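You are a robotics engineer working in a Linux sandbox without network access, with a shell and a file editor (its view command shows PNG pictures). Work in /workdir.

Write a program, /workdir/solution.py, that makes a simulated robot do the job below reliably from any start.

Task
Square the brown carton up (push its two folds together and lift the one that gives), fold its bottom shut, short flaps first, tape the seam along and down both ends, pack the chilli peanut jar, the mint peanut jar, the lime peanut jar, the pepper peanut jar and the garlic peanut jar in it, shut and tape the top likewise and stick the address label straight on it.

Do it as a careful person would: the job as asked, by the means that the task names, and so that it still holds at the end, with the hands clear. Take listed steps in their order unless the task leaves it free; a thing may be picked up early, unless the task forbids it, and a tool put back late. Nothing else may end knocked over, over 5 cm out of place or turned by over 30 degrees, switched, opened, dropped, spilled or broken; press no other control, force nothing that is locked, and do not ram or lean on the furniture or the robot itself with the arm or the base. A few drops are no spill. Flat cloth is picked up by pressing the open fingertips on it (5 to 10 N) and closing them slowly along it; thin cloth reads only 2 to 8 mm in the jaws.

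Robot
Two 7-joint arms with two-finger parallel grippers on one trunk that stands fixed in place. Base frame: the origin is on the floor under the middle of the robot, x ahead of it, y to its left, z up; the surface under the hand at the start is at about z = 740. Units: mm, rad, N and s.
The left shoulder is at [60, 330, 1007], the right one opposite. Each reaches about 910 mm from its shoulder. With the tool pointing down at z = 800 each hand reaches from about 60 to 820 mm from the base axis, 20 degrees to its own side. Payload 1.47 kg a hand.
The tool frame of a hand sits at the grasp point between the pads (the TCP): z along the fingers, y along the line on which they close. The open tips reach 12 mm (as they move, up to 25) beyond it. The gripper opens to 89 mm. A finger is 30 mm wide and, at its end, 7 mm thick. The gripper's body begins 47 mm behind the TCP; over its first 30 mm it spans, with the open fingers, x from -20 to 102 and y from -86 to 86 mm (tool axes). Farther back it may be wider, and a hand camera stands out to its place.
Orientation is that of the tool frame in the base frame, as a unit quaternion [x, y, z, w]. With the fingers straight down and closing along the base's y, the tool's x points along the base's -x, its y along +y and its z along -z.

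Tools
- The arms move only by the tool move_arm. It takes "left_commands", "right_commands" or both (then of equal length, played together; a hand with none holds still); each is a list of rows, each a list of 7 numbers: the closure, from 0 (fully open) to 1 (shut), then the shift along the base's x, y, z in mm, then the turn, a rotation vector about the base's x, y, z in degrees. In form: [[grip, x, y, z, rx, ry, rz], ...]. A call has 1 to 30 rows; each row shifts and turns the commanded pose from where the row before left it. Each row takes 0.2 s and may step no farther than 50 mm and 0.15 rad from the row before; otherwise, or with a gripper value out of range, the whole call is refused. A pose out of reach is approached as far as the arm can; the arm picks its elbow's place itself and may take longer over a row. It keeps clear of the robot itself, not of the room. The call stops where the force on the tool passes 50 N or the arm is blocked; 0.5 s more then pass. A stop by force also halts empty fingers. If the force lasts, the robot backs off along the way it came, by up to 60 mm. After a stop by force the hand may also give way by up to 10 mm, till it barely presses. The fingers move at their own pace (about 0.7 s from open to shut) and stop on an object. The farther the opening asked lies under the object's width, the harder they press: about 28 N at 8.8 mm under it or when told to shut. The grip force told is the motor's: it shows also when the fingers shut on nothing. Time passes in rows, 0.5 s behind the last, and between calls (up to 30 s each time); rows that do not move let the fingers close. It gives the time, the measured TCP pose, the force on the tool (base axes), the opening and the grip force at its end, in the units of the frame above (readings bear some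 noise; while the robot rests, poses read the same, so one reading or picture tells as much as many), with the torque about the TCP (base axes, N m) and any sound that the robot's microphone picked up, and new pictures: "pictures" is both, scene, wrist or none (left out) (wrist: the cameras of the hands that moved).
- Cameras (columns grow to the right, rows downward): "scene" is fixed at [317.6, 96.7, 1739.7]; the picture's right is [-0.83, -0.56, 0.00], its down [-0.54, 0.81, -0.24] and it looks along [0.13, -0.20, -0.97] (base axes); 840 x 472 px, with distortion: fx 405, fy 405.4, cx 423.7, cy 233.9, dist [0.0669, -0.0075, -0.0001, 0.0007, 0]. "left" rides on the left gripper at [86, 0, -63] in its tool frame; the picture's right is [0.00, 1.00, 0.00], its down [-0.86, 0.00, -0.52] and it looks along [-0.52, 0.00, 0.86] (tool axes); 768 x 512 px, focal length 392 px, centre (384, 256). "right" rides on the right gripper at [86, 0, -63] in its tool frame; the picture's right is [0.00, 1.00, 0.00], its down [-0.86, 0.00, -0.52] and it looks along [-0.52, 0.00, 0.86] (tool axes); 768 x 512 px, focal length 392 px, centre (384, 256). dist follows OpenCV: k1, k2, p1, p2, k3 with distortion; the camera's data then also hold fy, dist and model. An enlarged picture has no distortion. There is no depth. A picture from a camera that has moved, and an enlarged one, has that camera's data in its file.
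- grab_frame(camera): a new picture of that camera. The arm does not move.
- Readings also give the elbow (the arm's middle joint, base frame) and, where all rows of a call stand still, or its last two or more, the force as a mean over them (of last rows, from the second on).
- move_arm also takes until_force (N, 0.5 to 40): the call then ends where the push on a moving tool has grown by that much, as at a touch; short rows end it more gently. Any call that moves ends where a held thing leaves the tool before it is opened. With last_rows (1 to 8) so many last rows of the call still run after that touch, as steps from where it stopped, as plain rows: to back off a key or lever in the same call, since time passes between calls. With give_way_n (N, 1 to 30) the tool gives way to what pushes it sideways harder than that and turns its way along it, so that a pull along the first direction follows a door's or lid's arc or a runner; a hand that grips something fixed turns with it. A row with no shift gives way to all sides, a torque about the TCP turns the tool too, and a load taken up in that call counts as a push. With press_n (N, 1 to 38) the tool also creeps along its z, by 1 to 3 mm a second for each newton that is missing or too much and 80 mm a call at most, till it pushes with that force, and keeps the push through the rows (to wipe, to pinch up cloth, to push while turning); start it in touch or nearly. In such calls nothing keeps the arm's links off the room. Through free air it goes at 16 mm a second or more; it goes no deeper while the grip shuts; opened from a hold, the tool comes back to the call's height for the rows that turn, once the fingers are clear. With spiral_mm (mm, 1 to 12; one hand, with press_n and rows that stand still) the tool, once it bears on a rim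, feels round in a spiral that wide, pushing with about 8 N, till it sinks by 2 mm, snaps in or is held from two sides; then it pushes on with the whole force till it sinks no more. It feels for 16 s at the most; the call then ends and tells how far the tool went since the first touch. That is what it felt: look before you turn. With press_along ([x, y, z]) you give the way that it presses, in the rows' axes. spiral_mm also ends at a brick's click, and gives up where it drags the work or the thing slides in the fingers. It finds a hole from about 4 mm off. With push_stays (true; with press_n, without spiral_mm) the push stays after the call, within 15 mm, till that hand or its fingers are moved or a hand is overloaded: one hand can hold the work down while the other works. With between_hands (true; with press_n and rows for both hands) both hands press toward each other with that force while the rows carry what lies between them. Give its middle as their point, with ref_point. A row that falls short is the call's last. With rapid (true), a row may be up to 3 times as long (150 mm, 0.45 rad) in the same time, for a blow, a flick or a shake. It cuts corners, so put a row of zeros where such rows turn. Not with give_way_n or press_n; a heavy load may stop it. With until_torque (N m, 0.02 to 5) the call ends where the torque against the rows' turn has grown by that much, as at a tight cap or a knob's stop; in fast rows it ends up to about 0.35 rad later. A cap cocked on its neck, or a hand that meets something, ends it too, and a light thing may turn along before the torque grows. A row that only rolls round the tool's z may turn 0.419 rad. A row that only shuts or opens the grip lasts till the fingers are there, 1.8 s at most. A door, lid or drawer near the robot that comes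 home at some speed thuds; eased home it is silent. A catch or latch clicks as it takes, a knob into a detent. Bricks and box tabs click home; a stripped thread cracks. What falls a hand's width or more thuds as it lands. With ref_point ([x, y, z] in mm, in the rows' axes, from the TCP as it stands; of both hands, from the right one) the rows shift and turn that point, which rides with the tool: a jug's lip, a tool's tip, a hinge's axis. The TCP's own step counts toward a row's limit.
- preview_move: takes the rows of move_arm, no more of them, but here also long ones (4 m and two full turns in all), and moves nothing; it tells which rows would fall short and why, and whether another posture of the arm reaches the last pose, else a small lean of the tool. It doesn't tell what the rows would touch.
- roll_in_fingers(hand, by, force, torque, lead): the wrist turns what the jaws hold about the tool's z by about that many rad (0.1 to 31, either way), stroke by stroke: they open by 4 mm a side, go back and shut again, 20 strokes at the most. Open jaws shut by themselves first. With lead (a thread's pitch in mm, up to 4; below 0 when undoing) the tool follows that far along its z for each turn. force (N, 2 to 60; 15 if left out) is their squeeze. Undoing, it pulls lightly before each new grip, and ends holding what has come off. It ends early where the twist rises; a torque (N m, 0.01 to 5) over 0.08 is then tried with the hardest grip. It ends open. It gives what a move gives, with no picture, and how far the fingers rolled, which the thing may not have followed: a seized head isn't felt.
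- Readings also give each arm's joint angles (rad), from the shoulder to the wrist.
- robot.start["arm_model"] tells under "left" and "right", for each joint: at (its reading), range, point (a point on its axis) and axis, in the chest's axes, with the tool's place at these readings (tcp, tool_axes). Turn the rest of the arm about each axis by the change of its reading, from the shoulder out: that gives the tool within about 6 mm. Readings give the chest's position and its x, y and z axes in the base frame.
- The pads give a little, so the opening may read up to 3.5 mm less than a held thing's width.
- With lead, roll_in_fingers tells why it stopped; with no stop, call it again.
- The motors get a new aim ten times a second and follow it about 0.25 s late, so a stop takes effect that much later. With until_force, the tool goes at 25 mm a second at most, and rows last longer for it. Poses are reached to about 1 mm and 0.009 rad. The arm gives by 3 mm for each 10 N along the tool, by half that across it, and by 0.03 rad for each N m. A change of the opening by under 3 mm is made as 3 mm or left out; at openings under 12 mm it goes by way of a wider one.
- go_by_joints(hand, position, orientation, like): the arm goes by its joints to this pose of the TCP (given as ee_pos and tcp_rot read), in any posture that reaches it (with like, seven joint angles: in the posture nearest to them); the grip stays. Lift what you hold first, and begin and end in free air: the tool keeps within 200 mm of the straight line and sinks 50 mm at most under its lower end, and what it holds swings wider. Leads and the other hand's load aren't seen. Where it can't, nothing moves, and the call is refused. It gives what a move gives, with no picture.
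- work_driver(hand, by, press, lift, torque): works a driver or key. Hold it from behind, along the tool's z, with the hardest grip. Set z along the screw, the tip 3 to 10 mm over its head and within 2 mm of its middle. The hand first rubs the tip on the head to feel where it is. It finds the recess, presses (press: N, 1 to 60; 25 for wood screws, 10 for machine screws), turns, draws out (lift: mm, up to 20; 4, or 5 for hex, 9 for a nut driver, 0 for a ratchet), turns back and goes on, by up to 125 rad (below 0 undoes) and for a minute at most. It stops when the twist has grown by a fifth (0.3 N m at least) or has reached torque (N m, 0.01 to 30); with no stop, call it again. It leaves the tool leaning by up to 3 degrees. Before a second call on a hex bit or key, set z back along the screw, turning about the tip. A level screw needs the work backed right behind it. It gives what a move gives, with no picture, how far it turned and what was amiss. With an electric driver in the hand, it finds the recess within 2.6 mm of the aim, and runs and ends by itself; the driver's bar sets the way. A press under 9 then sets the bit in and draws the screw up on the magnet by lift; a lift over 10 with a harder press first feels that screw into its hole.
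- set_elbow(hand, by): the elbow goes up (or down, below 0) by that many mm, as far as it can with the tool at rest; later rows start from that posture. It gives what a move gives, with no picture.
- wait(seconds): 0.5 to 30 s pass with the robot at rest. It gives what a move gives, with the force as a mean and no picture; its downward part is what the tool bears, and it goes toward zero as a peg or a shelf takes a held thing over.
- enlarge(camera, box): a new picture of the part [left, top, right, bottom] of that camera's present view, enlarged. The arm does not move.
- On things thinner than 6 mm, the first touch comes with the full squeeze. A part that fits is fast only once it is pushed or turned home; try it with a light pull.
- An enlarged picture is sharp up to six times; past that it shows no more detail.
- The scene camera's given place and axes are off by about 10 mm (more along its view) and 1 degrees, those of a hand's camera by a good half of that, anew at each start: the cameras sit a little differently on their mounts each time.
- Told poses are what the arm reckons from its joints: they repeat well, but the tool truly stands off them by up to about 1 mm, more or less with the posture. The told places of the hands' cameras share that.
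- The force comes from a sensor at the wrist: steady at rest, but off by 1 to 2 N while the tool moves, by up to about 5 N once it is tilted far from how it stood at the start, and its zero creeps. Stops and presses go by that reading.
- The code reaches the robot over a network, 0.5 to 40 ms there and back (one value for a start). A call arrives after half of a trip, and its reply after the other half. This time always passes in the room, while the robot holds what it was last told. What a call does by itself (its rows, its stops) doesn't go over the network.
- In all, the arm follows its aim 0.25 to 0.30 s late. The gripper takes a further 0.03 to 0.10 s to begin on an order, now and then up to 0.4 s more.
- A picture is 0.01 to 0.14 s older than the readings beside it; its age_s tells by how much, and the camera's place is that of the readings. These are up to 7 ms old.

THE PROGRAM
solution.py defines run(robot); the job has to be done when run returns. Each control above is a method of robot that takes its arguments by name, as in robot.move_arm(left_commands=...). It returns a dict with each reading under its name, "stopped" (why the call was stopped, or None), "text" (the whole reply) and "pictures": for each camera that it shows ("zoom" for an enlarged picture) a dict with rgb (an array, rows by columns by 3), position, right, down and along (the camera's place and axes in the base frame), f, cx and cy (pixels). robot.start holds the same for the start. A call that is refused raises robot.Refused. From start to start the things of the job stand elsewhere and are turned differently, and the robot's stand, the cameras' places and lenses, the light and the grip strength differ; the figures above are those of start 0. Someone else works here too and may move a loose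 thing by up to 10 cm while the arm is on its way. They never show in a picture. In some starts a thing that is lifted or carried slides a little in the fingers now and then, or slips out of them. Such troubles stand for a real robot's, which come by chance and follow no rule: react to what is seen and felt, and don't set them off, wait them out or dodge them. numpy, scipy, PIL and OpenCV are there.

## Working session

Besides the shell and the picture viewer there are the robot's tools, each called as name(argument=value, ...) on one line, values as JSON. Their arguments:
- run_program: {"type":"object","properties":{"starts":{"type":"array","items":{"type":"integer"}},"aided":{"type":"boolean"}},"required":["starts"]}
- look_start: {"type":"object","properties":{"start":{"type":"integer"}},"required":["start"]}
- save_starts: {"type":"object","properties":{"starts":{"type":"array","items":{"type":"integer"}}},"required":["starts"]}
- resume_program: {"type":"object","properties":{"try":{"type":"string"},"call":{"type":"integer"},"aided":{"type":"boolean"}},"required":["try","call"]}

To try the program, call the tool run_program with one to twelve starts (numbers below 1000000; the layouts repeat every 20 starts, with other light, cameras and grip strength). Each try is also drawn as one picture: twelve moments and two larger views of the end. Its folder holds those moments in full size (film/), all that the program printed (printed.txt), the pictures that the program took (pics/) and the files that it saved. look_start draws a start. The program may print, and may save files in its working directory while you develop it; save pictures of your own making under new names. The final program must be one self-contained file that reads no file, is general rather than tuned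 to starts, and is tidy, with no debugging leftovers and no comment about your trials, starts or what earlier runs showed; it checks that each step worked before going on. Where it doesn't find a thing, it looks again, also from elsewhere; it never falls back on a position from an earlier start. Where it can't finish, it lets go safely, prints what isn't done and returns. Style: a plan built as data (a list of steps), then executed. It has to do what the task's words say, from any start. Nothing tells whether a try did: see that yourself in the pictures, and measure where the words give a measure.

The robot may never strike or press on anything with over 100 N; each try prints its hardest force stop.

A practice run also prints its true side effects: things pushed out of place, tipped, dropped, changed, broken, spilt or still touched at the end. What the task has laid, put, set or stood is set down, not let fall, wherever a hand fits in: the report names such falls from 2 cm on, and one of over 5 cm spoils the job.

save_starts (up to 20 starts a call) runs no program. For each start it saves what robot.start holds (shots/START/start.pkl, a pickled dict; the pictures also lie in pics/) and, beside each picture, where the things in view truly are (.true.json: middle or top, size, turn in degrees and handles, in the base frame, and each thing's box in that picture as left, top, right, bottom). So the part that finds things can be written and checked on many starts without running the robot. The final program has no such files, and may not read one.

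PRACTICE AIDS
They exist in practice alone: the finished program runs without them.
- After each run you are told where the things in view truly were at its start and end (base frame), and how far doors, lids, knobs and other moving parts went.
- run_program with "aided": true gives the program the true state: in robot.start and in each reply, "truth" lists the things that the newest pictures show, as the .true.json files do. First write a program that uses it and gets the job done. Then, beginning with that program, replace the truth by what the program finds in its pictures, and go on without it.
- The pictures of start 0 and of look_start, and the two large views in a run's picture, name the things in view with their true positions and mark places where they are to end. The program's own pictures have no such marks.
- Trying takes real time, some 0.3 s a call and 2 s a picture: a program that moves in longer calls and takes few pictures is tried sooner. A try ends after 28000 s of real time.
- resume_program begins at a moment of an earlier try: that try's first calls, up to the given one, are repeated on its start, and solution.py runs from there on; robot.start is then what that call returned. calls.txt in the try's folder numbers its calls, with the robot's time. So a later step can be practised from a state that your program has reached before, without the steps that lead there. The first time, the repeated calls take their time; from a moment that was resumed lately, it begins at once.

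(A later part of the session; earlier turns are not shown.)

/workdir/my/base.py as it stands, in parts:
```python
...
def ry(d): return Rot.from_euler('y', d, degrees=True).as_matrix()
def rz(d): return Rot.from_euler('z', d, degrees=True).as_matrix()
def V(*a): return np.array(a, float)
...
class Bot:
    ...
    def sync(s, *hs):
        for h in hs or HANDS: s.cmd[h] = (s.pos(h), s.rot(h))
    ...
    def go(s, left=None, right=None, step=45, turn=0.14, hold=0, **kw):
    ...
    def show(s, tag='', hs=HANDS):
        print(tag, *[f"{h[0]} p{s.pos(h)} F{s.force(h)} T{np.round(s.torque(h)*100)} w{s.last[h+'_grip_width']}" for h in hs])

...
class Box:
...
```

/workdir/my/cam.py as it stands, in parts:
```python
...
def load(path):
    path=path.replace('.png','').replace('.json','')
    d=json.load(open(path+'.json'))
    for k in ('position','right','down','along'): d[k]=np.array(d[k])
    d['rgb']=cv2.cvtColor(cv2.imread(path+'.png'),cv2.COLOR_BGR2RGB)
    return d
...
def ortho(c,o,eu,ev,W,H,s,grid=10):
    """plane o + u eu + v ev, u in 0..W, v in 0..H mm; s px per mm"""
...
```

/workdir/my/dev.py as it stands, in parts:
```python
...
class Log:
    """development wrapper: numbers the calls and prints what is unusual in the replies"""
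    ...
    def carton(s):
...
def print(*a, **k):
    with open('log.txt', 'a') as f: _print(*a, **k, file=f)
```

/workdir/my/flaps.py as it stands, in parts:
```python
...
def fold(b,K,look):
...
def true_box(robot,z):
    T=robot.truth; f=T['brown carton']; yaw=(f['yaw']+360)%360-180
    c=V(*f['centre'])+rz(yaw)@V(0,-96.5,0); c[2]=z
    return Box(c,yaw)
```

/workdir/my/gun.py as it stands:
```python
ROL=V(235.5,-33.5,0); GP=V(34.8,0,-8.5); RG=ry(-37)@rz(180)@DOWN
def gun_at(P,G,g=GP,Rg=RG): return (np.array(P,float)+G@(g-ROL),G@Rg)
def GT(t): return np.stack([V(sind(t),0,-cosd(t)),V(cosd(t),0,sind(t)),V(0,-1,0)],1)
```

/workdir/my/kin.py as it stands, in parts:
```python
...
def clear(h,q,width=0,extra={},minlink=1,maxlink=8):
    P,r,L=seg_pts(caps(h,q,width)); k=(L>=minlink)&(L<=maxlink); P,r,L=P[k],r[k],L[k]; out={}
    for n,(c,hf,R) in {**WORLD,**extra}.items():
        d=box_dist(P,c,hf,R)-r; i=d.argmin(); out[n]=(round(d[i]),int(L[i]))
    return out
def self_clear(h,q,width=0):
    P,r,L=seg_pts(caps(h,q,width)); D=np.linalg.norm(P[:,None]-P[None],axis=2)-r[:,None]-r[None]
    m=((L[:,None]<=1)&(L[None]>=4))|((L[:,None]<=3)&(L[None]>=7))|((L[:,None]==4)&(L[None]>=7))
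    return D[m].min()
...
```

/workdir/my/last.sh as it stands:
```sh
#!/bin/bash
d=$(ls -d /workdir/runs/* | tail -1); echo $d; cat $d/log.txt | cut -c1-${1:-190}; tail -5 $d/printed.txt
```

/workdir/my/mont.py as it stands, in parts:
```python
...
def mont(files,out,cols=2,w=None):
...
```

```bash
cd /workdir; cat my/kin.py my/plan.py my/st.py my/gfit.py my/cam.py my/mont.py; sed -n '/^def run/,$p' runs/023_start15/solution.py; sed -n '/^_print/,$p' runs/024_start15/solution.py
```

```text
import numpy as np, cv2
from scipy.spatial.transform import Rotation as Rot
PT=np.array([[0,0,0],[0,0,0],[0,0,293],[52.5,0,293],[-25,0,635.5],[-25,0,635.5],[-101,0,732.5]],float)
TCP=np.array([-101,0,882.3]); R0=np.diag([-1.,-1,1])
LO=np.array([-3.054,-2.024,-3.054,-0.052,-3.054,-1.658,-3.054]); HI=np.array([3.054,2.059,3.054,3.159,3.054,3.106,3.054])
def base(h): return np.array([60,330 if h=='left' else -330,1007.])
def axes(h):
    s=-1 if h=='left' else 1
    return np.array([[0,0,s],[0,1,0],[0,0,s],[0,1,0],[0,0,s],[0,1,0],[0,0,s]],float)
def rotm(a,t):
    K=np.array([[0,-a[2],a[1]],[a[2],0,-a[0]],[-a[1],a[0],0]]); return np.eye(3)+np.sin(t)*K+(1-np.cos(t))*K@K
def fk(h,q):
    R=np.eye(3);t=base(h);A=axes(h);F=[];P=[];W=[]
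    for i in range(7):
        P.append(R@PT[i]+t);W.append(R@A[i])
        Ri=rotm(A[i],q[i]); t=t+R@(PT[i]-Ri@PT[i]);R=R@Ri;F.append((R,t))
    p=R@TCP+t;P=np.array(P);W=np.array(W)
    J=np.vstack([np.cross(W,p-P).T,W.T])
    return p,R@R0,J,F
def ik(h,p,R,q,it=60,pref=None,k=0.0):
    q=np.array(q,float)
    for _ in range(it):
        a,B,J,_F=fk(h,q); e=np.r_[(p-a)/300,Rot.from_matrix(R@B.T).as_rotvec()]; J=J.copy(); J[:3]/=300
        n=np.linalg.norm(e)
        if n<2e-4 and k==0: break
        if n>0.3: e*=0.3/n
        w=np.ones(7)
        for rep in range(3):
            Jw=J*w; Ji=Jw.T@np.linalg.inv(Jw@Jw.T+1e-4*np.eye(6)); dq=w*(Ji@e)
            if k: dq+=w*((np.eye(7)-Ji@Jw)@(k*((pref if pref is not None else (LO+HI)/2)-q)))
            bad=((q+dq<LO)|(q+dq>HI))&(w>0)
            if not bad.any(): break
            w[bad]=0
        q=np.clip(q+dq,LO,HI)
    a,B,_J,_F=fk(h,q)
    return q,np.linalg.norm(p-a)+300*np.linalg.norm(Rot.from_matrix(R@B.T).as_rotvec())
# link, from, to, radius (zero pose coordinates)
CAPS=[(0,(0,0,-267),(0,0,0),50),(1,(0,0,0),(0,-90,0),50),(1,(0,-90,0),(0,-75,70),48),(1,(0,-75,70),(0,0,130),46),(1,(0,0,130),(0,0,200),46),
      (2,(0,0,200),(52.5,0,293),47),(3,(52.5,0,293),(52.5,80,293),46),(3,(52.5,80,293),(-25,40,370),45),(3,(-25,40,370),(-25,0,400),43),(3,(-25,0,400),(-25,0,480),42),
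      (4,(-25,0,480),(-25,70,550),32),(4,(-25,70,550),(-25,82,635.5),34),(5,(-25,70,635.5),(-25,-10,635.5),39),(5,(-25,-5,635.5),(-101,0,630),39),(5,(-101,0,630),(-101,0,725),38)]
HAND=[((0,-17,-130),(0,17,-130),33),((0,-25,-70),(0,25,-70),27),((0,-22,-100),(0,22,-100),30),((95,0,-78),(95,0,-78),22),((90,0,-80),(35,0,-125),8),((-42,0,-95),(-42,0,-110),17)]
def caps(h,q,width=0):
    mirror=h=='right'
    p,R,J,F=fk(h,q);out=[]
    m=np.array([1,-1 if mirror else 1,1])
    for l,a,b,r in CAPS:
        Q,t=F[l]; out.append((Q@(m*a)+t,Q@(m*b)+t,r,l))
    for a,b,r in HAND: out.append((R@np.array(a,float)+p,R@np.array(b,float)+p,r,7))
    e=12+12.5*np.sqrt(max(0,1-(width/89)**2))
    for s in (1,-1):
        for x in (-9,9): out.append((R@np.array([x,s*(width/2+5),e-6])+p,R@np.array([x,s*(width/2+7),e-50])+p,6,8))
        out.append((R@np.array([0,s*(width/2+9),e-50])+p,R@np.array([0,s*(44+width*0.38),-40-width*0.35])+p,9,8))
    return out

def seg_pts(cs,step=15):
    P=[];Rr=[];L=[]
    for a,b,r,l in cs:
        n=int(np.linalg.norm(b-a)/step)+2
        for t in np.linspace(0,1,n): P.append(a+(b-a)*t);Rr.append(r);L.append(l)
    return np.array(P),np.array(Rr),np.array(L)
def box_dist(P,c,half,R=np.eye(3)):
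    q=np.abs((P-np.array(c,float))@R)-np.array(half,float)
_l=Rot.from_euler('y',20,degrees=True).as_matrix()
WORLD={'table':((650,-400,640),(355,950,100),np.eye(3)),'jars':((460,120,783),(135,80,43),np.eye(3)),'feeder':((705,95,777),(65,85,38),np.eye(3)),
       'leaflet':((797,-220,872),(4,210,141),_l),'trunk':((40,0,640),(140,470,100),np.eye(3)),'wall':((500,680,1000),(1000,100,1000),np.eye(3))}
def clear(h,q,width=0,extra={},minlink=1,maxlink=8):
    P,r,L=seg_pts(caps(h,q,width)); k=(L>=minlink)&(L<=maxlink); P,r,L=P[k],r[k],L[k]; out={}
    for n,(c,hf,R) in {**WORLD,**extra}.items():
        d=box_dist(P,c,hf,R)-r; i=d.argmin(); out[n]=(round(d[i]),int(L[i]))
    return out
def self_clear(h,q,width=0):
    P,r,L=seg_pts(caps(h,q,width)); D=np.linalg.norm(P[:,None]-P[None],axis=2)-r[:,None]-r[None]
    m=((L[:,None]<=1)&(L[None]>=4))|((L[:,None]<=3)&(L[None]>=7))|((L[:,None]==4)&(L[None]>=7))
    return D[m].min()
def pair_clear(ql,qr,wl=0,wr=0):
    P,r,L=seg_pts(caps('left',ql,wl)); Q,s,M=seg_pts(caps('right',qr,wr))
    D=np.linalg.norm(P[:,None]-Q[None],axis=2)-r[:,None]-s[None]; i=np.unravel_index(D.argmin(),D.shape)
    return round(D.min()),int(L[i[0]]),int(M[i[1]])
def view(items,boxes,s=0.45):
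    """three orthographic views; items: list of capsule lists"""
    ims=[]
    for eu,ev,ou,ov,W,H in (((0,-1,0),(-1,0,0),600,950,1400,1100),((0,-1,0),(0,0,-1),600,1600,1400,900),((1,0,0),(0,0,-1),150,1600,1150,900)):
        eu=np.array(eu);ev=np.array(ev);im=np.full((int(1100*s),int(W*s),3),255,np.uint8); dep=np.cross(eu,ev)
        f=lambda P:(int((P@eu+ou)*s),int((P@ev+ov)*s))
        for c,hf,R in boxes:
            C=[np.array(c)+R@(np.array(hf)*[i,j,k]) for i in(1,-1) for j in(1,-1) for k in(1,-1)]
            for i in range(8):
                for j in (1,2,4):
                    if i^j>i: cv2.line(im,f(C[i]),f(C[i^j]),(0,90,160),1)
        for k,cs in enumerate(items):
            for a,b,r,l in sorted(cs,key=lambda c:-(c[0]+c[1])@dep):
                col=[(230,170,170),(170,170,230),(120,200,120)][k%3]
                cv2.line(im,f(a),f(b),(60,60,60),int(2*r*s)+2); cv2.line(im,f(a),f(b),col,max(1,int(2*r*s)))
        ims.append(im)
    return np.hstack(ims)
import sys; sys.path.insert(0,'/workdir/my')
from kin import *
from base import *
from mont import mont
Q0={'left':np.array([0.466,-0.337,-0.098,2.079,-0.033,1.398,-2.761]),'right':np.array([1.421,-0.49,-0.848,2.121,-0.368,1.374,-2.431])}
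rng=np.random.default_rng(0)
def sols(h,p,R,n=60):
    out=[]
    for i in range(n):
        q=LO+(HI-LO)*rng.random(7); q[1]=rng.uniform(-1,1); q[3]=rng.uniform(.5,2.5)
        q,e=ik(h,p,R,q,it=50)
        if e<1: out.append(q)
    return out
def follow(h,q,poses,k=0.0,pref=None):
    out=[]
    for p,R in poses:
        a,B,_,_=fk(h,q); rv=Rot.from_matrix(R@B.T).as_rotvec(); n=int(max(np.linalg.norm(p-a)/40,np.linalg.norm(rv)/.15))+1
        for i in range(1,n+1):
            pp,RR=a+(p-a)*i/n,Rot.from_rotvec(rv*i/n).as_matrix()@B
            if k: q,e=ik(h,pp,RR,q,it=3,k=k,pref=pref)
            q,e=ik(h,pp,RR,q)
        out.append((q,e))
    return out
def worst(c):
    k=min(c,key=lambda n:c[n][0]); return (k,)+c[k]
np.set_printoptions(precision=2,suppress=True,linewidth=200)
import sys,json,glob; sys.path.insert(0,'/workdir/my')
from kin import *
d=sorted(glob.glob('/workdir/runs/*'))[-1] if len(sys.argv)<3 else glob.glob('/workdir/runs/'+sys.argv[2]+'*')[0]
S=[json.loads(l) for l in open(d+'/states.jsonl')][int(sys.argv[1])-1]
q={h:np.array(S[h+'_joint angles']) for h in ('left','right')}; w={h:S[h+'_grip_width'] for h in q}
print(q,'pair',pair_clear(q['left'],q['right'],w['left'],w['right']),'self',[round(self_clear(h,q[h],w[h])) for h in q])
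cv2.imwrite('/workdir/my/a.png',view([caps(h,q[h],w[h]) for h in q],list(WORLD.values())[:5],0.4))
import sys,json,glob; sys.path.insert(0,'/workdir/my')
from base import *
d=sorted(glob.glob('/workdir/runs/*'))[-1] if len(sys.argv)<2 else glob.glob('/workdir/runs/'+sys.argv[1]+'*')[0]
for l in open(d+'/states.jsonl'):
    s=json.loads(l)
    if 'right_ee_pos' in s: p=V(*s['right_ee_pos']); R=Rot.from_quat(s['right_tcp_rot']).as_matrix()
    for t in s.get('truth',[]):
        if t['name']=='red tape gun' and s['call']=='grab_frame':
            h=R.T@(V(*t['handles'][0])-p); c=R.T@(V(*t['centre'])-p); v=c-h
            al=np.degrees(np.arctan2(v[2],v[0])); Rg=ry(-al)@rz(180)@DOWN
            print(s['n'],'alpha %.1f'%al,'g',-Rg@h,'twist %.1f'%(np.degrees(np.arctan2((Rg@v)[1],(Rg@v)[0])-np.arctan2(17,94))),'yaw',t['yaw'],'tilt',t['tilt'])
import json,cv2,numpy as np
def load(path):
    path=path.replace('.png','').replace('.json','')
    d=json.load(open(path+'.json'))
    for k in ('position','right','down','along'): d[k]=np.array(d[k])
    d['rgb']=cv2.cvtColor(cv2.imread(path+'.png'),cv2.COLOR_BGR2RGB)
    return d
def ray(c,u,v):
    x=(u-c['cx'])/c['f']; y=(v-c['cy'])/c.get('fy',c['f'])
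    if 'dist' in c:
        p=cv2.undistortPoints(np.array([[[x,y]]],float),np.eye(3),np.array(c['dist']))[0,0]; x,y=p
    return c['along']+x*c['right']+y*c['down']
def hit(c,u,v,val,ax=2):
    d=ray(c,u,v); return c['position']+d*(val-c['position'][ax])/d[ax]
def proj(c,P):
    q=np.atleast_2d(P)-c['position']; z=q@c['along']; x=q@c['right']/z; y=q@c['down']/z
    if 'dist' in c:
        k=c['dist']; r2=x*x+y*y; g=1+k[0]*r2+k[1]*r2*r2
        x,y=x*g+2*k[2]*x*y+k[3]*(r2+2*x*x),y*g+k[2]*(r2+2*y*y)+2*k[3]*x*y
    return np.stack([c['cx']+c['f']*x,c['cy']+c.get('fy',c['f'])*y],-1)
def ortho(c,o,eu,ev,W,H,s,grid=10):
    """plane o + u eu + v ev, u in 0..W, v in 0..H mm; s px per mm"""
    u,v=np.meshgrid(np.arange(int(W*s))/s,np.arange(int(H*s))/s)
    P=np.array(o)+u.reshape(-1,1)*np.array(eu)+v.reshape(-1,1)*np.array(ev)
    p=proj(c,P).reshape(u.shape+(2,)).astype(np.float32)-0.5
    im=cv2.remap(c['rgb'][:,:,::-1].copy(),p[...,0],p[...,1],cv2.INTER_CUBIC)
    if grid:
        ov=im.copy()
        iu=np.argmax(np.abs(eu)); iv=np.argmax(np.abs(ev))
        for k in range(0,int(W),grid):
            cv2.line(ov,(int(k*s),0),(int(k*s),im.shape[0]),(255,255,0),1)
            if k%(2*grid)==0: cv2.putText(im,str(int(o[iu]+k*eu[iu])),(int(k*s)+2,12),0,0.4,(0,0,255),1);cv2.putText(ov,str(int(o[iu]+k*eu[iu])),(int(k*s)+2,12),0,0.4,(0,0,255),1)
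        for k in range(0,int(H),grid):
            cv2.line(ov,(0,int(k*s)),(im.shape[1],int(k*s)),(255,255,0),1)
            if k%(2*grid)==0: cv2.putText(im,str(int(o[iv]+k*ev[iv])),(2,int(k*s)-2),0,0.4,(0,0,255),1);cv2.putText(ov,str(int(o[iv]+k*ev[iv])),(2,int(k*s)-2),0,0.4,(0,0,255),1)
        im=cv2.addWeighted(im,0.75,ov,0.25,0)
    return im
import sys,cv2,numpy as np
def mont(files,out,cols=2,w=None):
    ims=[cv2.imread(f) if isinstance(f,str) else f for f in files]
    if w: ims=[cv2.resize(i,(w,int(i.shape[0]*w/i.shape[1])),interpolation=cv2.INTER_AREA) for i in ims]
    H=max(i.shape[0] for i in ims);W=max(i.shape[1] for i in ims)
    rows=(len(ims)+cols-1)//cols
    M=np.zeros((rows*H,cols*W,3),np.uint8)
    for k,i in enumerate(ims):
        M[k//cols*H:k//cols*H+i.shape[0],k%cols*W:k%cols*W+i.shape[1]]=i
    cv2.imwrite(out,M)
if __name__=='__main__':
    mont(sys.argv[4:],sys.argv[1],int(sys.argv[2]),int(sys.argv[3]) or None)
def run(robot):
    robot=Log(robot)
    b = Bot(robot)
    b.grip={'left':1,'right':1}
    def look(c='scene'): robot.grab_frame(camera=c); robot.carton()
    def RR(g): return rx(g-90)@rz(-270)@DOWN
    def Rp(y,z,g): return tip(V(475,y,z),RR(g),(-15,0,24.5))
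    def Lp(y,z,lean=12): return tip(V(475,y,z),rx(lean)@rz(180)@DOWN,(0,6.5,24.5))
    b.go(right=[(V(475,-400,1000),rz(-120)@DOWN),Rp(-439,900,72),Rp(-439,743,72)], left=[(V(475,50,1000),rz(90)@DOWN),Lp(0,900),Lp(0,742.5)]); b.show()
    def C(th): return -430+min(135,220*(1-cosd(th)))
    def R(th,sq):
        g=np.interp(th,[0,35,60,90],[72,72,88,120])
        return Rp(C(th)-1+sq,743+np.interp(th,[10,60,90],[0,4,11]),g)
    def A(th,rho):
        return Lp(C(th)+190+(230-rho)*cosd(th)+3,743+(230-rho)*sind(th)-np.interp(th,[0,50,70],[9,7,8]),np.interp(th,[50,90],[12,2]))
    rho=9; sq=9
    for k in range(3):
        b.go(right=[R(2,sq)],left=[A(2,rho)],step=3,hold=1); f=b.force('left')[1]; b.show(f'{sq:.1f}')
        if k<2: sq+=0.5*(18-f); rho=sq
    want=lambda th: np.interp(th,[10,20,40,60,80,90,110,130],[14,10,5,5,6,6,5,4])
    for th in range(10,91,10):
        sq=np.interp(th,[10,40],[sq,3])
        b.go(right=[R(th-5,sq),R(th,sq)],left=[A(th-5,rho),A(th,rho)],step=10,hold=1)
        f=b.force('left')@V(0,cosd(th),sind(th)); ft=-b.force('left')@V(0,-sind(th),cosd(th))
        rho+=0.5*(want(th+10)-f); b.show(f'{th} rho {rho:.1f} fr {f:.1f} ft {ft:.1f}')
    look()
    c=C(90)
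    def T(th,dz): return Rp(c+135+230*cosd(th),743+230*sind(th)+2+dz,122)
    p,_=b.cmd['right']; b.go(right=[(p+V(0,-25,15),None),(p+V(0,-50,260),None),T(90,25)]); b.show('over')
    b.go(right=[T(90,-10)],step=4,until_force=3); b.show('top'); dz=b.cmd['right'][0][2]-T(90,0)[0][2]; print(dz)
    p,_=b.cmd['left']; b.go(left=[(p+V(0,30,15),None),(p+V(0,90,15),None)],hold=2); b.show('left off'); look()
    for th in (100,110,120,127,115,100,91):
        b.go(right=[T(th,dz)],step=10,hold=1); b.show(th,['right']); dz+=0.25*(b.force('right')[2]-4)
        if th in (127,91): look()
    def side(h,c,psi,half,lam=35):
        s=1 if h=='left' else -1
        R=ry(psi)@rx(-s*(90-lam))@rz(180)@DOWN
        return tip(np.array(c)+V(0,s*half,0),R,(0,s*6.5,24.5))
    M=V(475,c+95,858)
    b.go(left=[side('left',M+V(0,0,60),-40,130),side('left',M,-40,110),side('left',M,-40,98)],hold=1); b.show('left at wall')
    p,_=b.cmd['right']; b.go(right=[(p+V(0,0,30),None),(p+V(0,-200,30),None)],hold=2); look()
    b.go(right=[side('right',M+V(0,0,100),-40,140),side('right',M,-40,110)],hold=1); look()
    def both(c,psi,half): return dict(left=[side('left',c,psi,half)],right=[side('right',c,psi,half)])
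    half=96
    for k in range(3):
        b.go(**both(M,-40,half),step=4,hold=1); b.show(half); half-=0.5*(7-b.force('left')[1])
    look()
    b.go(**both(M+V(0,0,80),-40,half),step=15,hold=1); b.show('lifted'); look()
    for psi in (-10,20,50):
        b.go(**both(M+V(0,0,80),psi,half),turn=0.08,hold=1); b.show(psi); look()
    b.go(**both(V(490,-150,938),50,half),step=15,hold=1)
    b.go(**both(V(490,-150,889),50,half),step=8,hold=1); b.show('down'); look()
    b.go(**both(V(490,-150,889),50,120),step=8,hold=5); look()
    b.go(**both(V(490,-150,1050),50,200),hold=5); look()
_print = print
def print(*a, **k):
    with open('log.txt', 'a') as f: _print(*a, **k, file=f)
def run(robot):
    robot=Log(robot)
    b = Bot(robot)
    b.grip={'left':1,'right':1}
    def look(c='scene'): robot.grab_frame(camera=c); robot.carton()
    def RR(g): return rx(g-90)@rz(-270)@DOWN
    c=-295
    def T(th,dz): return tip(V(475,c+135+230*cosd(th),743+230*sind(th)+2+dz),RR(122),(15,0,24.5))
    b.go(right=[T(90,12)],hold=1); f0=b.force('right')
    b.go(right=[T(90,-10)],step=4,until_force=3); b.show('top'); dz=b.cmd['right'][0][2]-T(90,0)[0][2]-3; print(dz)
    b.go(right=[T(90,dz)],hold=1); b.show('pressed')
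    p,_=b.cmd['left']; b.go(left=[(p+V(0,30,15),None),(p+V(0,90,15),None)],hold=2); b.show('left off'); look()
    for th in (100,110,120,127,115,100,91):
        b.go(right=[T(th,dz)],step=10,hold=1); b.show(th,['right']); dz+=0.25*((b.force('right')-f0)[2]-5)
        if th in (127,91): look()
    def side(h,c,psi,half,lam=35):
        s=1 if h=='left' else -1
        R=ry(psi)@rx(-s*(90-lam))@rz(180)@DOWN
        return tip(np.array(c)+V(0,s*half,0),R,(0,s*6.5,24.5))
    M=V(475,c+95,858)
    b.go(left=[side('left',M+V(0,0,60),-40,130),side('left',M,-40,110)],hold=1); fl=b.force('left')
    b.go(left=[side('left',M,-40,97)],step=4,hold=1); b.show('left at wall')
    p,_=b.cmd['right']; b.go(right=[(p+V(0,0,30),None),(p+V(0,-200,30),None)],hold=2); look()
    b.go(right=[side('right',M+V(0,0,100),-40,140),side('right',M,-40,110)],hold=1); look()
    def both(c,psi,half): return dict(left=[side('left',c,psi,half)],right=[side('right',c,psi,half)])
    half=96
    for k in range(3):
        b.go(**both(M,-40,half),step=4,hold=1); b.show(half); half-=0.5*(7-(b.force('left')-fl)[1])
    look()
    b.go(**both(M+V(0,0,80),-40,half),step=15,hold=1); b.show('lifted'); look()
    for psi in (-10,20,50):
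        b.go(**both(M+V(0,0,80),psi,half),turn=0.08,hold=1); b.show(psi); look()
    b.go(**both(V(490,-150,938),50,half),step=15,hold=1)
    b.go(**both(V(490,-150,889),50,half),step=8,hold=1); b.show('down'); look()
    b.go(**both(V(490,-150,889),50,120),step=8,hold=5); look()
    b.go(**both(V(490,-150,1050),50,200),hold=5); look()
```

```bash
cd /workdir; cat shots/15/pics/*scene*.true.json | python3 -c "
import json,sys
d=json.load(sys.stdin)
for t in (d if isinstance(d,list) else d.get('things',d)): print(t)
"; ls shots/15 shots/15/pics; ls runs/035_start15
```

```text
{'name': 'brown carton', 'centre': [475.0, -125.0, 742.0], 'size': [230.0, 101.0, 4.0], 'yaw': -90.0, 'tilt': 0, 'foot_top_z': [740.0, 743.0]}
{'name': 'chilli peanut jar', 'centre': [373.0, 166.0, 788.0], 'size': [52.0, 52.0, 76.0], 'yaw': -99.0, 'tilt': 0, 'foot_top_z': [750.0, 826.0], 'box': [377, 355, 386, 373]}
{'name': 'brown carton inside', 'top': [430.0, -125.0, 838.0], 'size': [218.0, 178.0], 'yaw': -90.0}
{'name': 'mint peanut jar', 'centre': [419.0, 74.0, 788.0], 'size': [52.0, 52.0, 76.0], 'yaw': -90.0, 'tilt': 0, 'foot_top_z': [750.0, 826.0], 'box': [373, 301, 399, 326]}
{'name': 'lime peanut jar', 'centre': [465.0, 166.0, 788.0], 'size': [52.0, 52.0, 76.0], 'yaw': -81.0, 'tilt': 0, 'foot_top_z': [750.0, 826.0], 'box': [328, 319, 357, 340]}
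{'name': 'pepper peanut jar', 'centre': [511.0, 74.0, 788.0], 'size': [52.0, 52.0, 76.0], 'yaw': -99.0, 'tilt': 0, 'foot_top_z': [750.0, 826.0], 'box': [343, 273, 370, 300]}
{'name': 'garlic peanut jar', 'centre': [557.0, 166.0, 788.0], 'size': [52.0, 52.0, 76.0], 'yaw': -90.0, 'tilt': 0, 'foot_top_z': [750.0, 826.0], 'box': [298, 290, 329, 316]}
{'name': 'address label', 'centre': [669.0, 85.0, 815.0], 'size': [91.0, 114.0, 0.0], 'yaw': -90.0, 'tilt': 0, 'foot_top_z': [814.0, 816.0], 'box': [270, 212, 334, 273]}
{'name': 'brown carton left bottom flap', 'centre': [380.0, -105.0, 749.0], 'handles': [[340.0, -136.0, 750.0]], 'moves': 'turns', 'axis': [0.0, -1.0, 0.03], 'pivot': [428.0, -105.0, 749.0], 'now': 0.0, 'shut_open': [90.0, 0.0], 'box': [410, 231, 491, 312]}
{'name': 'brown carton front bottom flap', 'centre': [376.0, -125.0, 742.0], 'handles': [[336.0, -88.0, 742.0]], 'moves': 'turns', 'axis': [0.0, 1.0, 0.0], 'pivot': [424.0, -125.0, 742.0], 'now': 0.0, 'shut_open': [90.0, 0.0], 'box': [413, 233, 501, 314]}
{'name': 'brown carton left wall', 'centre': [475.0, -105.0, 749.0], 'moves': 'turns', 'axis': [-1.0, 0.0, 0.0], 'pivot': [475.0, -200.0, 751.0], 'now': 2.0, 'shut_open': [90.0, 0.0], 'box': [381, 204, 460, 286]}
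{'name': 'jar board', 'centre': [465.0, 120.0, 745.0], 'size': [180.0, 260.0, 10.0], 'yaw': -90.0, 'tilt': 0, 'foot_top_z': [740.0, 750.0], 'box': [292, 253, 427, 389]}
{'name': 'brown carton back bottom flap', 'centre': [376.0, -315.0, 752.0], 'handles': [[336.0, -352.0, 752.0]], 'moves': 'turns', 'axis': [0.0, -1.0, 0.0], 'pivot': [424.0, -315.0, 752.0], 'now': 0.0, 'shut_open': [90.0, 0.0], 'box': [470, 180, 550, 254]}
{'name': 'brown carton back wall', 'centre': [475.0, -315.0, 752.0], 'moves': 'turns', 'axis': [-1.0, 0.0, 0.0], 'pivot': [475.0, -430.0, 750.0], 'now': 178.0, 'shut_open': [90.0, 0.0], 'box': [432, 168, 476, 227]}
{'name': 'brown carton left top flap', 'centre': [570.0, -105.0, 749.0], 'handles': [[610.0, -105.0, 749.0]], 'moves': 'turns', 'axis': [0.0, 1.0, -0.03], 'pivot': [522.0, -105.0, 749.0], 'now': 0.0, 'shut_open': [90.0, 0.0], 'box': [354, 182, 432, 259]}
{'name': 'brown carton front top flap', 'centre': [574.0, -125.0, 742.0], 'handles': [[614.0, -125.0, 742.0]], 'moves': 'turns', 'axis': [0.0, -1.0, 0.0], 'pivot': [526.0, -125.0, 742.0], 'now': 0.0, 'shut_open': [90.0, 0.0], 'box': [353, 180, 432, 255]}
shots/15:
pics
start.pkl

shots/15/pics:
000_left.json
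000_left.png
000_left.true.json
000_right.json
000_right.png
000_right.true.json
000_scene.json
000_scene.png
000_scene.true.json
calls.txt
film
film.png
log.txt
pics
printed.txt
solution.py
states.jsonl
```

View /workdir/start0/pics/000_scene.png

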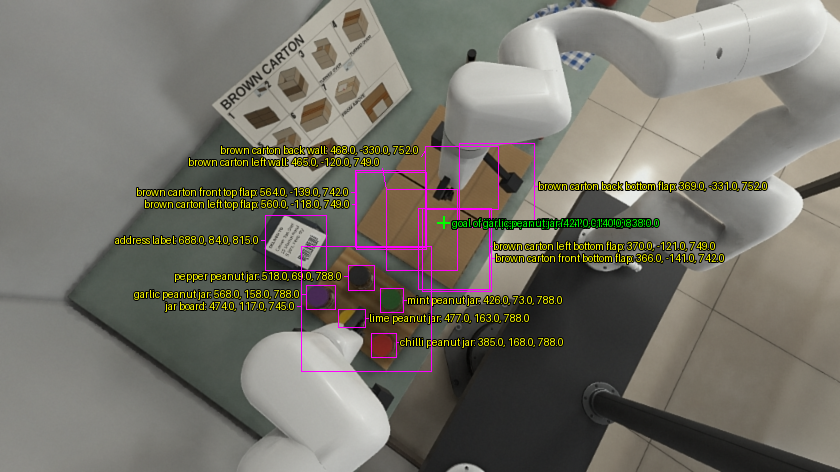

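```bash
cd /workdir; cat my/flaps.py my/gun.py - <<'EOF' | my/mk.sh 024_start15 49
def run(robot):
    robot=Log(robot)
    b = Bot(robot)
    b.grip={'left':1,'right':1}
    def look(c='scene'): robot.grab_frame(camera=c); robot.carton()
    def rel(d,s=0,yaw=0,cur=0,psi=0,**k):
        c=(b.cmd['left'][0]+b.cmd['right'][0])/2; n=4 if yaw else 1
        b.go(**{h:[(c+d*i/n+rz(yaw*i/n)@(b.cmd[h][0]-c)+rz(cur)@V(0,s*sg,0),rz(cur)@ry(psi)@rz(-cur)@rz(yaw*i/n)@b.cmd[h][1]) for i in range(1,n+1)] for h,sg in (('left',1),('right',-1))},**k)
    rel(V(-60,10,0),yaw=28,step=15,turn=0.07); rel(V(0,0,-49),step=8,hold=1); rel(V(0,0,0),28,cur=28,step=8,hold=2); b.sync(); rel(V(0,0,40),15,cur=28,psi=-40); rel(V(0,0,130),30,cur=28,hold=1); b.sync(); look()
    K=Box((430,-140,933.5),31) if 'DRY' in globals() else true_box(robot,933.5)
    print(K.c,K.R[:,0]*100)
    try: fold(b,K,look)
    except RuntimeError: b.show('STOP'); look()
    robot.grab_frame(camera='right')
EOF
```

```text
call 2: left jars 2.0 link 7 row 6
call 3: left jars 2.0 link 7 row 0
call 16: pair 5.0 links (8, 8) row 7
call 18: pair 23.0 links (8, 8) row 0
call 33: pair 22.0 links (7, 7) row 4
call 34: pair 18.0 links (7, 8) row 0
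dry ok 36 calls 50 s {'left': array([ 0.6,  0.5,  0.6,  1.5, -0.3,  1.2, -1.4]), 'right': array([-0. ,  0.1, -0. ,  1.6,  0.4,  1.6,  0.9])}
```

resume_program(try="024_start15", call=49, aided=true)

```text
start 15: the program ran to its end; ended at 127 s after 36 calls; force stops 0; side effects: carton back bottom is still touched; carton front bottom is still touched; picture: runs/036_start15/film.png
truly, at the start (base frame, mm): brown carton middle [475.0, -125.0, 742.0], turned -90.0 degrees; chilli peanut jar middle [373.0, 166.0, 788.0], turned -99.0 degrees; brown carton inside top [430.0, -125.0, 838.0], turned -90.0 degrees; mint peanut jar middle [419.0, 74.0, 788.0], turned -90.0 degrees; lime peanut jar middle [465.0, 166.0, 788.0], turned -81.0 degrees; pepper peanut jar middle [511.0, 74.0, 788.0], turned -99.0 degrees; garlic peanut jar middle [557.0, 166.0, 788.0], turned -90.0 degrees; address label middle [669.0, 85.0, 815.0], turned -90.0 degrees; brown carton left bottom flap middle [380.0, -105.0, 749.0], turned to 0.0 degrees (shut 90.0, open 0.0); brown carton front bottom flap middle [376.0, -125.0, 742.0], turned to 0.0 degrees (shut 90.0, open 0.0); brown carton left wall middle [475.0, -105.0, 749.0], turned to 2.0 degrees (shut 90.0, open 0.0); jar board middle [465.0, 120.0, 745.0], turned -90.0 degrees; brown carton back bottom flap middle [376.0, -315.0, 752.0], turned to 0.0 degrees (shut 90.0, open 0.0); brown carton back wall middle [475.0, -315.0, 752.0], turned to 178.0 degrees (shut 90.0, open 0.0); brown carton left top flap middle [570.0, -105.0, 749.0], turned to 0.0 degrees (shut 90.0, open 0.0); brown carton front top flap middle [574.0, -125.0, 742.0], turned to 0.0 degrees (shut 90.0, open 0.0)
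truly, at the end (base frame, mm): brown carton middle [385.0, -61.0, 886.0], turned -143.0 degrees; chilli peanut jar middle [373.0, 166.0, 788.0], turned -99.0 degrees; brown carton inside top [443.0, -139.0, 931.0], turned -143.0 degrees; mint peanut jar middle [419.0, 74.0, 788.0], turned -90.0 degrees; lime peanut jar middle [465.0, 166.0, 788.0], turned -81.0 degrees; pepper peanut jar middle [511.0, 74.0, 788.0], turned -99.0 degrees; garlic peanut jar middle [557.0, 166.0, 788.0], turned -90.0 degrees; address label middle [669.0, 85.0, 815.0], turned -90.0 degrees; brown carton right bottom flap middle [386.0, -183.0, 933.0], turned to 89.9 degrees (shut 90.0, open 0.0); brown carton right wall middle [346.0, -211.0, 886.0], turned to 88.0 degrees (shut 90.0, open 0.0); brown carton front bottom flap middle [414.0, -100.0, 937.0], turned to 90.2 degrees (shut 90.0, open 0.0); brown carton back bottom flap middle [467.0, -182.0, 937.0], turned to 90.2 degrees (shut 90.0, open 0.0); brown carton left bottom flap middle [494.0, -99.0, 933.0], turned to 89.9 degrees (shut 90.0, open 0.0); brown carton back wall middle [495.0, -220.0, 886.0], turned to 92.0 degrees (shut 90.0, open 0.0); brown carton right top flap middle [346.0, -210.0, 791.0], turned to 0.3 degrees (shut 90.0, open 0.0); brown carton left wall middle [534.0, -71.0, 886.0], turned to 88.0 degrees (shut 90.0, open 0.0)
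truly, parts that move: brown carton left bottom flap turns from 90 (shut) to 0 (open) degrees: 0 at the start, 0 to 90.6 on the way, 89.9 at the end; brown carton front bottom flap turns from 90 (shut) to 0 (open) degrees: 0 at the start, 0 to 90.2 on the way, 90.2 at the end; brown carton left wall turns from 90 (shut) to 0 (open) degrees: 2 at the start, 2 to 90.9 on the way, 88 at the end; brown carton back bottom flap turns from 90 (shut) to 0 (open) degrees: 0 at the start, 0 to 90.2 on the way, 90.2 at the end; brown carton back wall turns from 90 (shut) to 0 (open) degrees: 178 at the start, 89.1 to 178 on the way, 92 at the end; brown carton left top flap turns from 90 (shut) to 0 (open) degrees: 0 at the start, 0 to 0.1 on the way, 0.1 at the end; brown carton front top flap turns from 90 (shut) to 0 (open) degrees: 0 at the start, -1.2 to 2.5 on the way, -0.9 at the end; brown carton back top flap turns from 90 (shut) to 0 (open) degrees: 0.1 at the start, 0.1 to 4 on the way, 4 at the end
```

```bash
cd /workdir; my/last.sh 220; cat runs/036_start15/calls.txt | tail -40 | cut -c1-80
```

```text
/workdir/runs/036_start15
   [5 move_arm] the left forearm leant on something, up to 9 N
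   carton [384.0, -59.0, 886.0] yaw -149.0 tilt 90 inside [434.0, -141.0, 931.0] yaw -149.0  Bb=0 Fb=-0 Lb=0 Rb=0 Ft=0 Bw=93 Lw=87 Rw=87
[ 433.7 -141.7  933.5] [85.7 51.5  0. ]
   [7 move_arm] the left forearm leant on something, up to 14 N
start l p[ 564.9  -50.9 1025.4] F[-0.8 -0.1  1. ] T[  8. -15.   6.] w0.0 r p[ 317.6 -227.8 1024. ] F[ 0.2  0.2 -0.1] T[-4.  3. -1.] w0.0
15 l p[ 536.9  -67.2 1023.7] F[2.9 3.  1. ] T[  7. -21.   7.] w0.0 r p[ 347.6 -210.4 1021.5] F[-3.8 -2.5 -0.4] T[-9.  5.  0.] w0.0
30 l p[ 522.3  -76.7 1017.2] F[3.4 2.7 1.3] T[ 10. -18.   7.] w0.0 r p[ 361.  -201.4 1016.1] F[-3.4 -2.2  1.1] T[-8.  8.  0.] w0.0
45 l p[ 507.6  -85.8 1006. ] F[3.  2.2 2.3] T[  8. -15.   6.] w0.0 r p[ 373.8 -193.8 1006.4] F[-3.4 -1.6  1.9] T[-3.  3.  0.] w0.0
   carton [384.0, -58.0, 886.0] yaw -148.0 tilt 90 inside [436.0, -140.0, 931.0] yaw -148.0  Bb=0 Fb=-0 Lb=44 Rb=41 Bt=1 Ft=0 Bw=89
60 l p[496.7 -92.5 991.4] F[2.4 0.5 3.3] T[  6. -16.  10.] w0.0 r p[ 385.4 -190.4  995.5] F[-3.4 -0.7  3.1] T[-11.   9.  -3.] w0.0
75 l p[491.7 -95.5 981. ] F[1.9 1.4 5.2] T[  7. -23.   9.] w0.0 r p[ 395.1 -191.   982.5] F[-1.5  0.5  4.3] T[-11.  -2.   1.] w0.0
90 l p[488.9 -97.5 968.5] F[-0.2  1.9  5.7] T[  9. -20.   9.] w0.0 r p[ 399.7 -191.2  965.7] F[1.3 1.1 4.6] T[-12.  -3.   6.] w0.0
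   carton [384.0, -58.0, 886.0] yaw -148.0 tilt 90 inside [436.0, -140.0, 931.0] yaw -148.0  Bb=0 Fb=-0 Lb=83 Rb=88 Bt=1 Ft=0 Bw=89 Rw=91
spread l p[488.5 -97.8 962.5] F[ 0.3 -0.1  3.7] T[  5. -21.   9.] w0.0 r p[ 444.2 -162.1  957. ] F[-1.6 -0.1  4.8] T[-23.   8.   1.] w72.9
   carton [384.0, -58.0, 886.0] yaw -148.0 tilt 90 inside [436.0, -140.0, 931.0] yaw -148.0  Bb=0 Fb=-0 Lb=91 Rb=90 Bt=1 Ft=0 Bw=89 | gun [505.0, -535.0, 769.0] yaw 0.0 tilt 0 h [[411.0, -552.0, 769.0]]
left out l p[ 308.4  -71.1 1028.2] F[-0.8 -0.4  0.6] T[  8. -10.   6.] w0.0 r p[ 444.5 -161.9  957.4] F[-1.2 -0.2  5.2] T[-16.   3.   4.] w72.9
   carton [385.0, -58.0, 886.0] yaw -148.0 tilt 90 inside [436.0, -140.0, 931.0] yaw -148.0  Bb=0 Fb=-0 Lb=90 Rb=90 Bt=1 Ft=0 Bw=89
20 l p[ 327.  -101.9 1025.7] F[-2.5  3.1  2.3] T[ 4. -8.  5.] w0.0 r p[ 445.8 -162.6  957.8] F[ 1.2 -1.5  4.7] T[-19.  -1.   4.] w72.9
40 l p[ 338.5 -120.1 1017.7] F[-1.3  3.7  5.5] T[ 13. -15.  11.] w0.0 r p[ 445.8 -162.5  957.9] F[ 1.3 -1.3  4.8] T[-20.  -2.   4.] w72.9
60 l p[ 347.8 -134.9 1000. ] F[-0.2  1.6  7. ] T[  6. -14.   7.] w0.0 r p[ 445.5 -162.2  958. ] F[ 0.7 -0.5  4.9] T[-16.   0.   1.] w72.9
80 l p[ 352.5 -143.3  980.2] F[0.8 0.5 6.7] T[  8. -17.   5.] w0.0 r p[ 444.9 -161.4  957.5] F[-0.2  0.8  5.1] T[-13.   2.  -3.] w72.9
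   carton [388.0, -64.0, 886.0] yaw -146.0 tilt 90 inside [442.0, -145.0, 931.0] yaw -146.0  Bb=0 Fb=71 Lb=90 Rb=90 Bt=3 Ft=-0 Bw=91 Lw=89
right out l p[ 353.  -144.2  962.7] F[1.  0.  6.8] T[ 13. -13.   5.] w0.0 r p[ 513.7 -251.9 1032.6] F[0.1 0.4 0.5] T[-8.  0.  2.] w0.0
   carton [386.0, -62.0, 887.0] yaw -146.0 tilt 90 inside [440.0, -143.0, 931.0] yaw -146.0  Bb=0 Fb=90 Lb=90 Rb=90 Bt=2 Ft=1 Bw=91 Lw=89
20 l p[ 352.  -142.8  962.6] F[-1.3  3.8  8.3] T[18. -4.  5.] w0.0 r p[ 495.  -218.8 1030.4] F[ 4.  -2.7  2.4] T[-8.  5.  2.] w0.0
40 l p[ 352.7 -142.9  962.5] F[-0.1  3.6  7.8] T[16. -5.  4.] w0.0 r p[ 481.7 -197.3 1017.3] F[ 0.6 -3.1  3.8] T[-12.   5.   9.] w0.0
60 l p[ 352.8 -143.1  962.5] F[0.  3.  7.8] T[16. -7.  5.] w0.0 r p[ 471.3 -181.2  996.1] F[ 0.4 -2.1  4. ] T[-10.   7.   8.] w0.0
75 l p[ 352.9 -143.2  962.5] F[0.5 2.6 7.3] T[12. -8.  5.] w0.0 r p[ 468.5 -175.2  982.9] F[-1.3 -2.4  7. ] T[-19.   6.   2.] w0.0
90 l p[ 353.  -143.4  962.5] F[0.5 2.2 7.3] T[ 12. -11.   5.] w0.0 r p[ 466.7 -172.8  969.3] F[-0.6 -1.7  6.5] T[-20.   3.   2.] w0.0
   carton [382.0, -57.0, 886.0] yaw -143.0 tilt 90 inside [440.0, -135.0, 931.0] yaw -143.0  Bb=88 Fb=90 Lb=90 Rb=90 Bt=1 Ft=2 Bw=92 Lw=88
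pressed l p[ 372.4 -178.9  961.8] F[-2.   2.4 11.8] T[21. 11.  3.] w44.7 r p[ 468.1 -174.2  966.8] F[ 0.  -3.8 10.3] T[-28.   0.   4.] w0.0
right off l p[ 373.2 -179.7  961.4] F[-0.1  1.4 10.6] T[4. 0. 2.] w44.7 r p[ 528.2 -275.  1061.2] F[0.5 0.6 0.7] T[-11.   4.   3.] w0.0
   carton [385.0, -61.0, 886.0] yaw -143.0 tilt 90  Bb=90 Fb=90 Lb=90 Rb=90 Bt=4 Ft=-1 Bw=92 Lw=88
46 70.5 s grab_frame
47 72.7 s move_arm
48 72.7 s grab_frame
49 74.3 s move_arm
50 76.5 s move_arm
51 78.7 s move_arm
52 80.4 s move_arm
53 82.0 s move_arm
54 83.4 s move_arm
55 83.4 s grab_frame
56 89.6 s move_arm
57 91.6 s move_arm
58 93.2 s move_arm
59 94.8 s move_arm
60 94.8 s grab_frame
61 96.4 s move_arm
62 98.0 s move_arm
63 99.6 s move_arm
64 99.6 s grab_frame
65 102.2 s move_arm
66 102.2 s grab_frame
67 105.6 s move_arm
68 105.6 s grab_frame
69 107.7 s move_arm
70 109.2 s move_arm
71 110.8 s move_arm
72 112.4 s move_arm
73 112.4 s grab_frame
74 115.0 s move_arm
75 115.0 s grab_frame
76 117.0 s move_arm
77 118.8 s move_arm
78 120.6 s move_arm
79 122.0 s move_arm
80 123.2 s move_arm
81 123.2 s grab_frame
82 125.2 s move_arm
83 127.2 s move_arm
84 127.2 s grab_frame
85 127.2 s grab_frame
```

View /workdir/runs/036_start15/film.png

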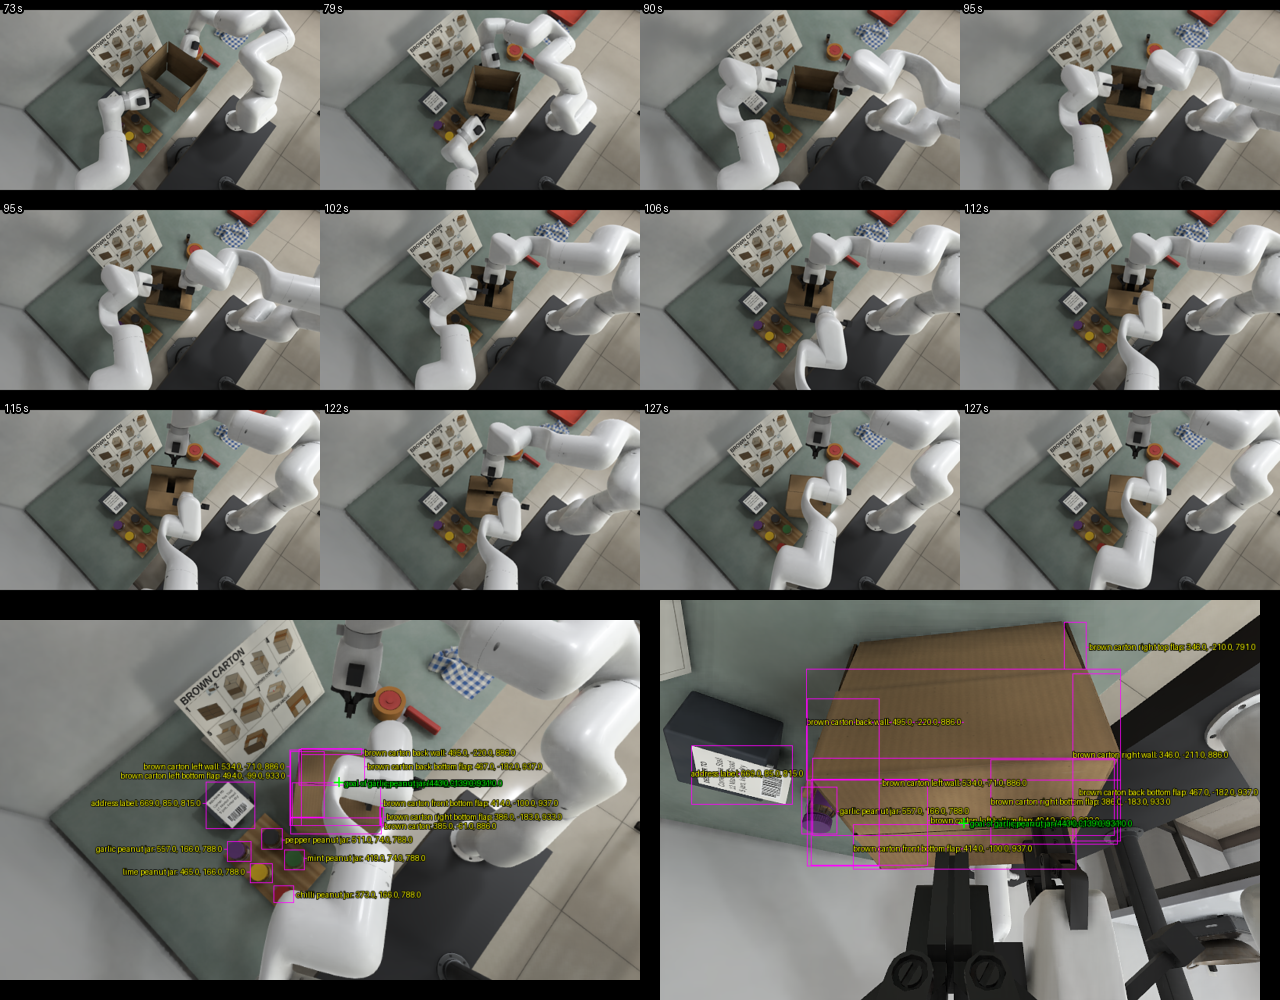

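```bash
cd /workdir; python3 - <<'EOF'
import sys,json; sys.path.insert(0,'my')
from kin import *
S=[json.loads(l) for l in open('runs/036_start15/states.jsonl')]
for s in S[:8]:
    if 'left_elbow' in s:
        q=np.array(s['left_joint angles']); print(s['n'],s['left_ee_pos'],s['left_elbow'],q,clear('left',q),round(self_clear('left',q)))
EOF
python3 my/st.py 5; ls runs/036_start15/film
```

```text
1 [379.0, -34.7, 941.2] [88.9, 309.0, 1302.9] [ 0.328 -0.059  0.195  2.52   1.731  0.963  0.134] {'table': (135, 7), 'jars': (49, 7), 'feeder': (200, 7), 'leaflet': (333, 7), 'trunk': (217, 1), 'wall': (155, 3)} 86
2 [378.0, -35.8, 893.3] [127.0, 296.1, 1294.9] [ 0.326  0.079  0.197  2.513  1.806  0.97  -0.03 ] {'table': (88, 7), 'jars': (2, 7), 'feeder': (188, 7), 'leaflet': (317, 7), 'trunk': (209, 8), 'wall': (168, 3)} 87
3 [366.6, -13.0, 893.9] [112.1, 304.2, 1299.1] [ 0.3    0.019  0.175  2.588  1.78   1.011 -0.042] {'table': (88, 7), 'jars': (2, 7), 'feeder': (200, 7), 'leaflet': (334, 7), 'trunk': (200, 8), 'wall': (159, 3)} 87
4 [359.9, 1.0, 933.1] [9.0, 330.8, 1299.9] [ 0.403 -0.325  0.368  2.683  1.963  0.48  -0.387] {'table': (171, 8), 'jars': (85, 8), 'feeder': (242, 7), 'leaflet': (376, 7), 'trunk': (217, 1), 'wall': (145, 3)} 75
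5 [345.6, 27.1, 1063.5] [-89.1, 384.9, 1258.8] [ 0.429 -0.733  0.237  2.7    1.264  0.611  0.356] {'table': (302, 8), 'jars': (216, 8), 'feeder': (341, 7), 'leaflet': (439, 7), 'trunk': (217, 1), 'wall': (85, 3)} 84
7 [564.9, -50.9, 1025.4] [244.1, 239.9, 1223.1] [ 0.459  0.583 -0.012  1.152  0.548  1.477 -2.286] {'table': (258, 8), 'jars': (194, 8), 'feeder': (207, 8), 'leaflet': (216, 7), 'trunk': (217, 1), 'wall': (200, 1)} 84
8 [536.9, -67.2, 1023.7] [223.0, 241.1, 1239.0] [ 0.503  0.497  0.     1.29   0.545  1.4   -2.265] {'table': (257, 8), 'jars': (202, 8), 'feeder': (223, 8), 'leaflet': (242, 7), 'trunk': (217, 1), 'wall': (200, 1)} 84
{'left': array([ 0.429, -0.733,  0.237,  2.7  ,  1.264,  0.611,  0.356]), 'right': array([-0.253,  0.525, -0.042,  1.225,  0.661,  2.14 , -0.555])} pair (305, 8, 1) self [84, 92]
00_73s.png
01_79s.png
02_90s.png
03_95s.png
04_95s.png
05_102s.png
06_106s.png
07_112s.png
08_115s.png
09_122s.png
10_127s.png
11_127s.png
```

View /workdir/my/a.png

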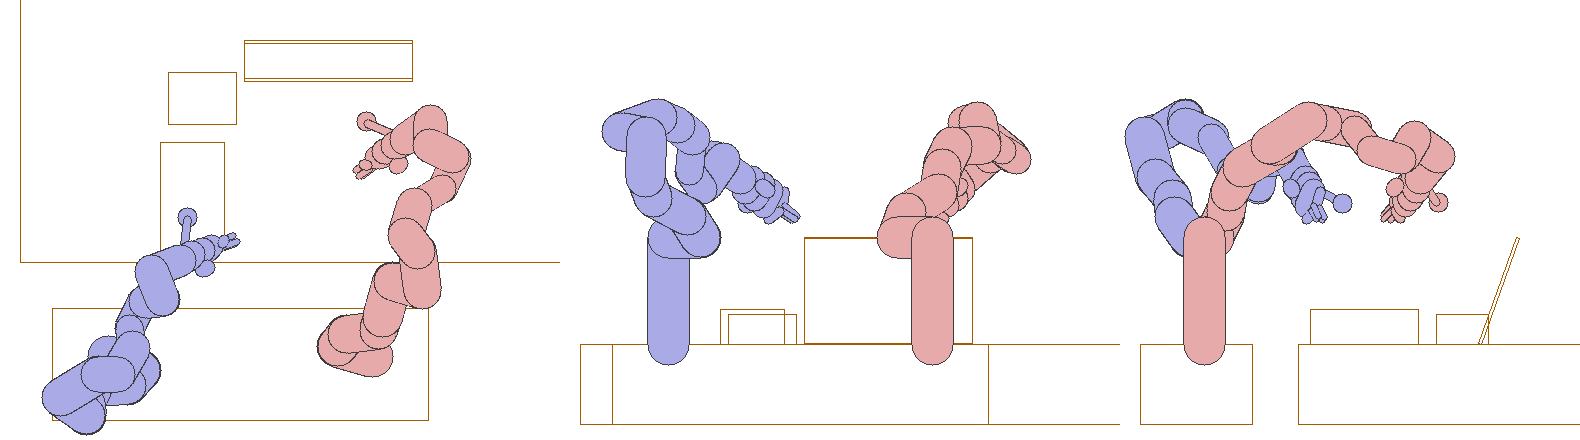

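```bash
cd /workdir; python3 - <<'EOF'
import sys,json; sys.path.insert(0,'my')
from cam import *
import glob
for s in (15,0,5,10):
    c=load(f'shots/{s}/pics/000_scene'); print(s,c['position'])
c=load('shots/15/pics/000_scene')
ims=[]
for s in (15,3,8,12):
    c=load(f'shots/{s}/pics/000_scene')
    ims.append(ortho(c,(1100,900,740),(0,-1,0),(-1,0,0),2000,1500,0.4,100))
from mont import mont
mont(ims,'my/a.png',2)
EOF
```

```text
15 [ 287.    99.9 1738.5]
0 [ 317.6   96.7 1739.7]
5 [ 335.7  107.3 1772.8]
10 [ 211.3  -74.  1748.6]
```

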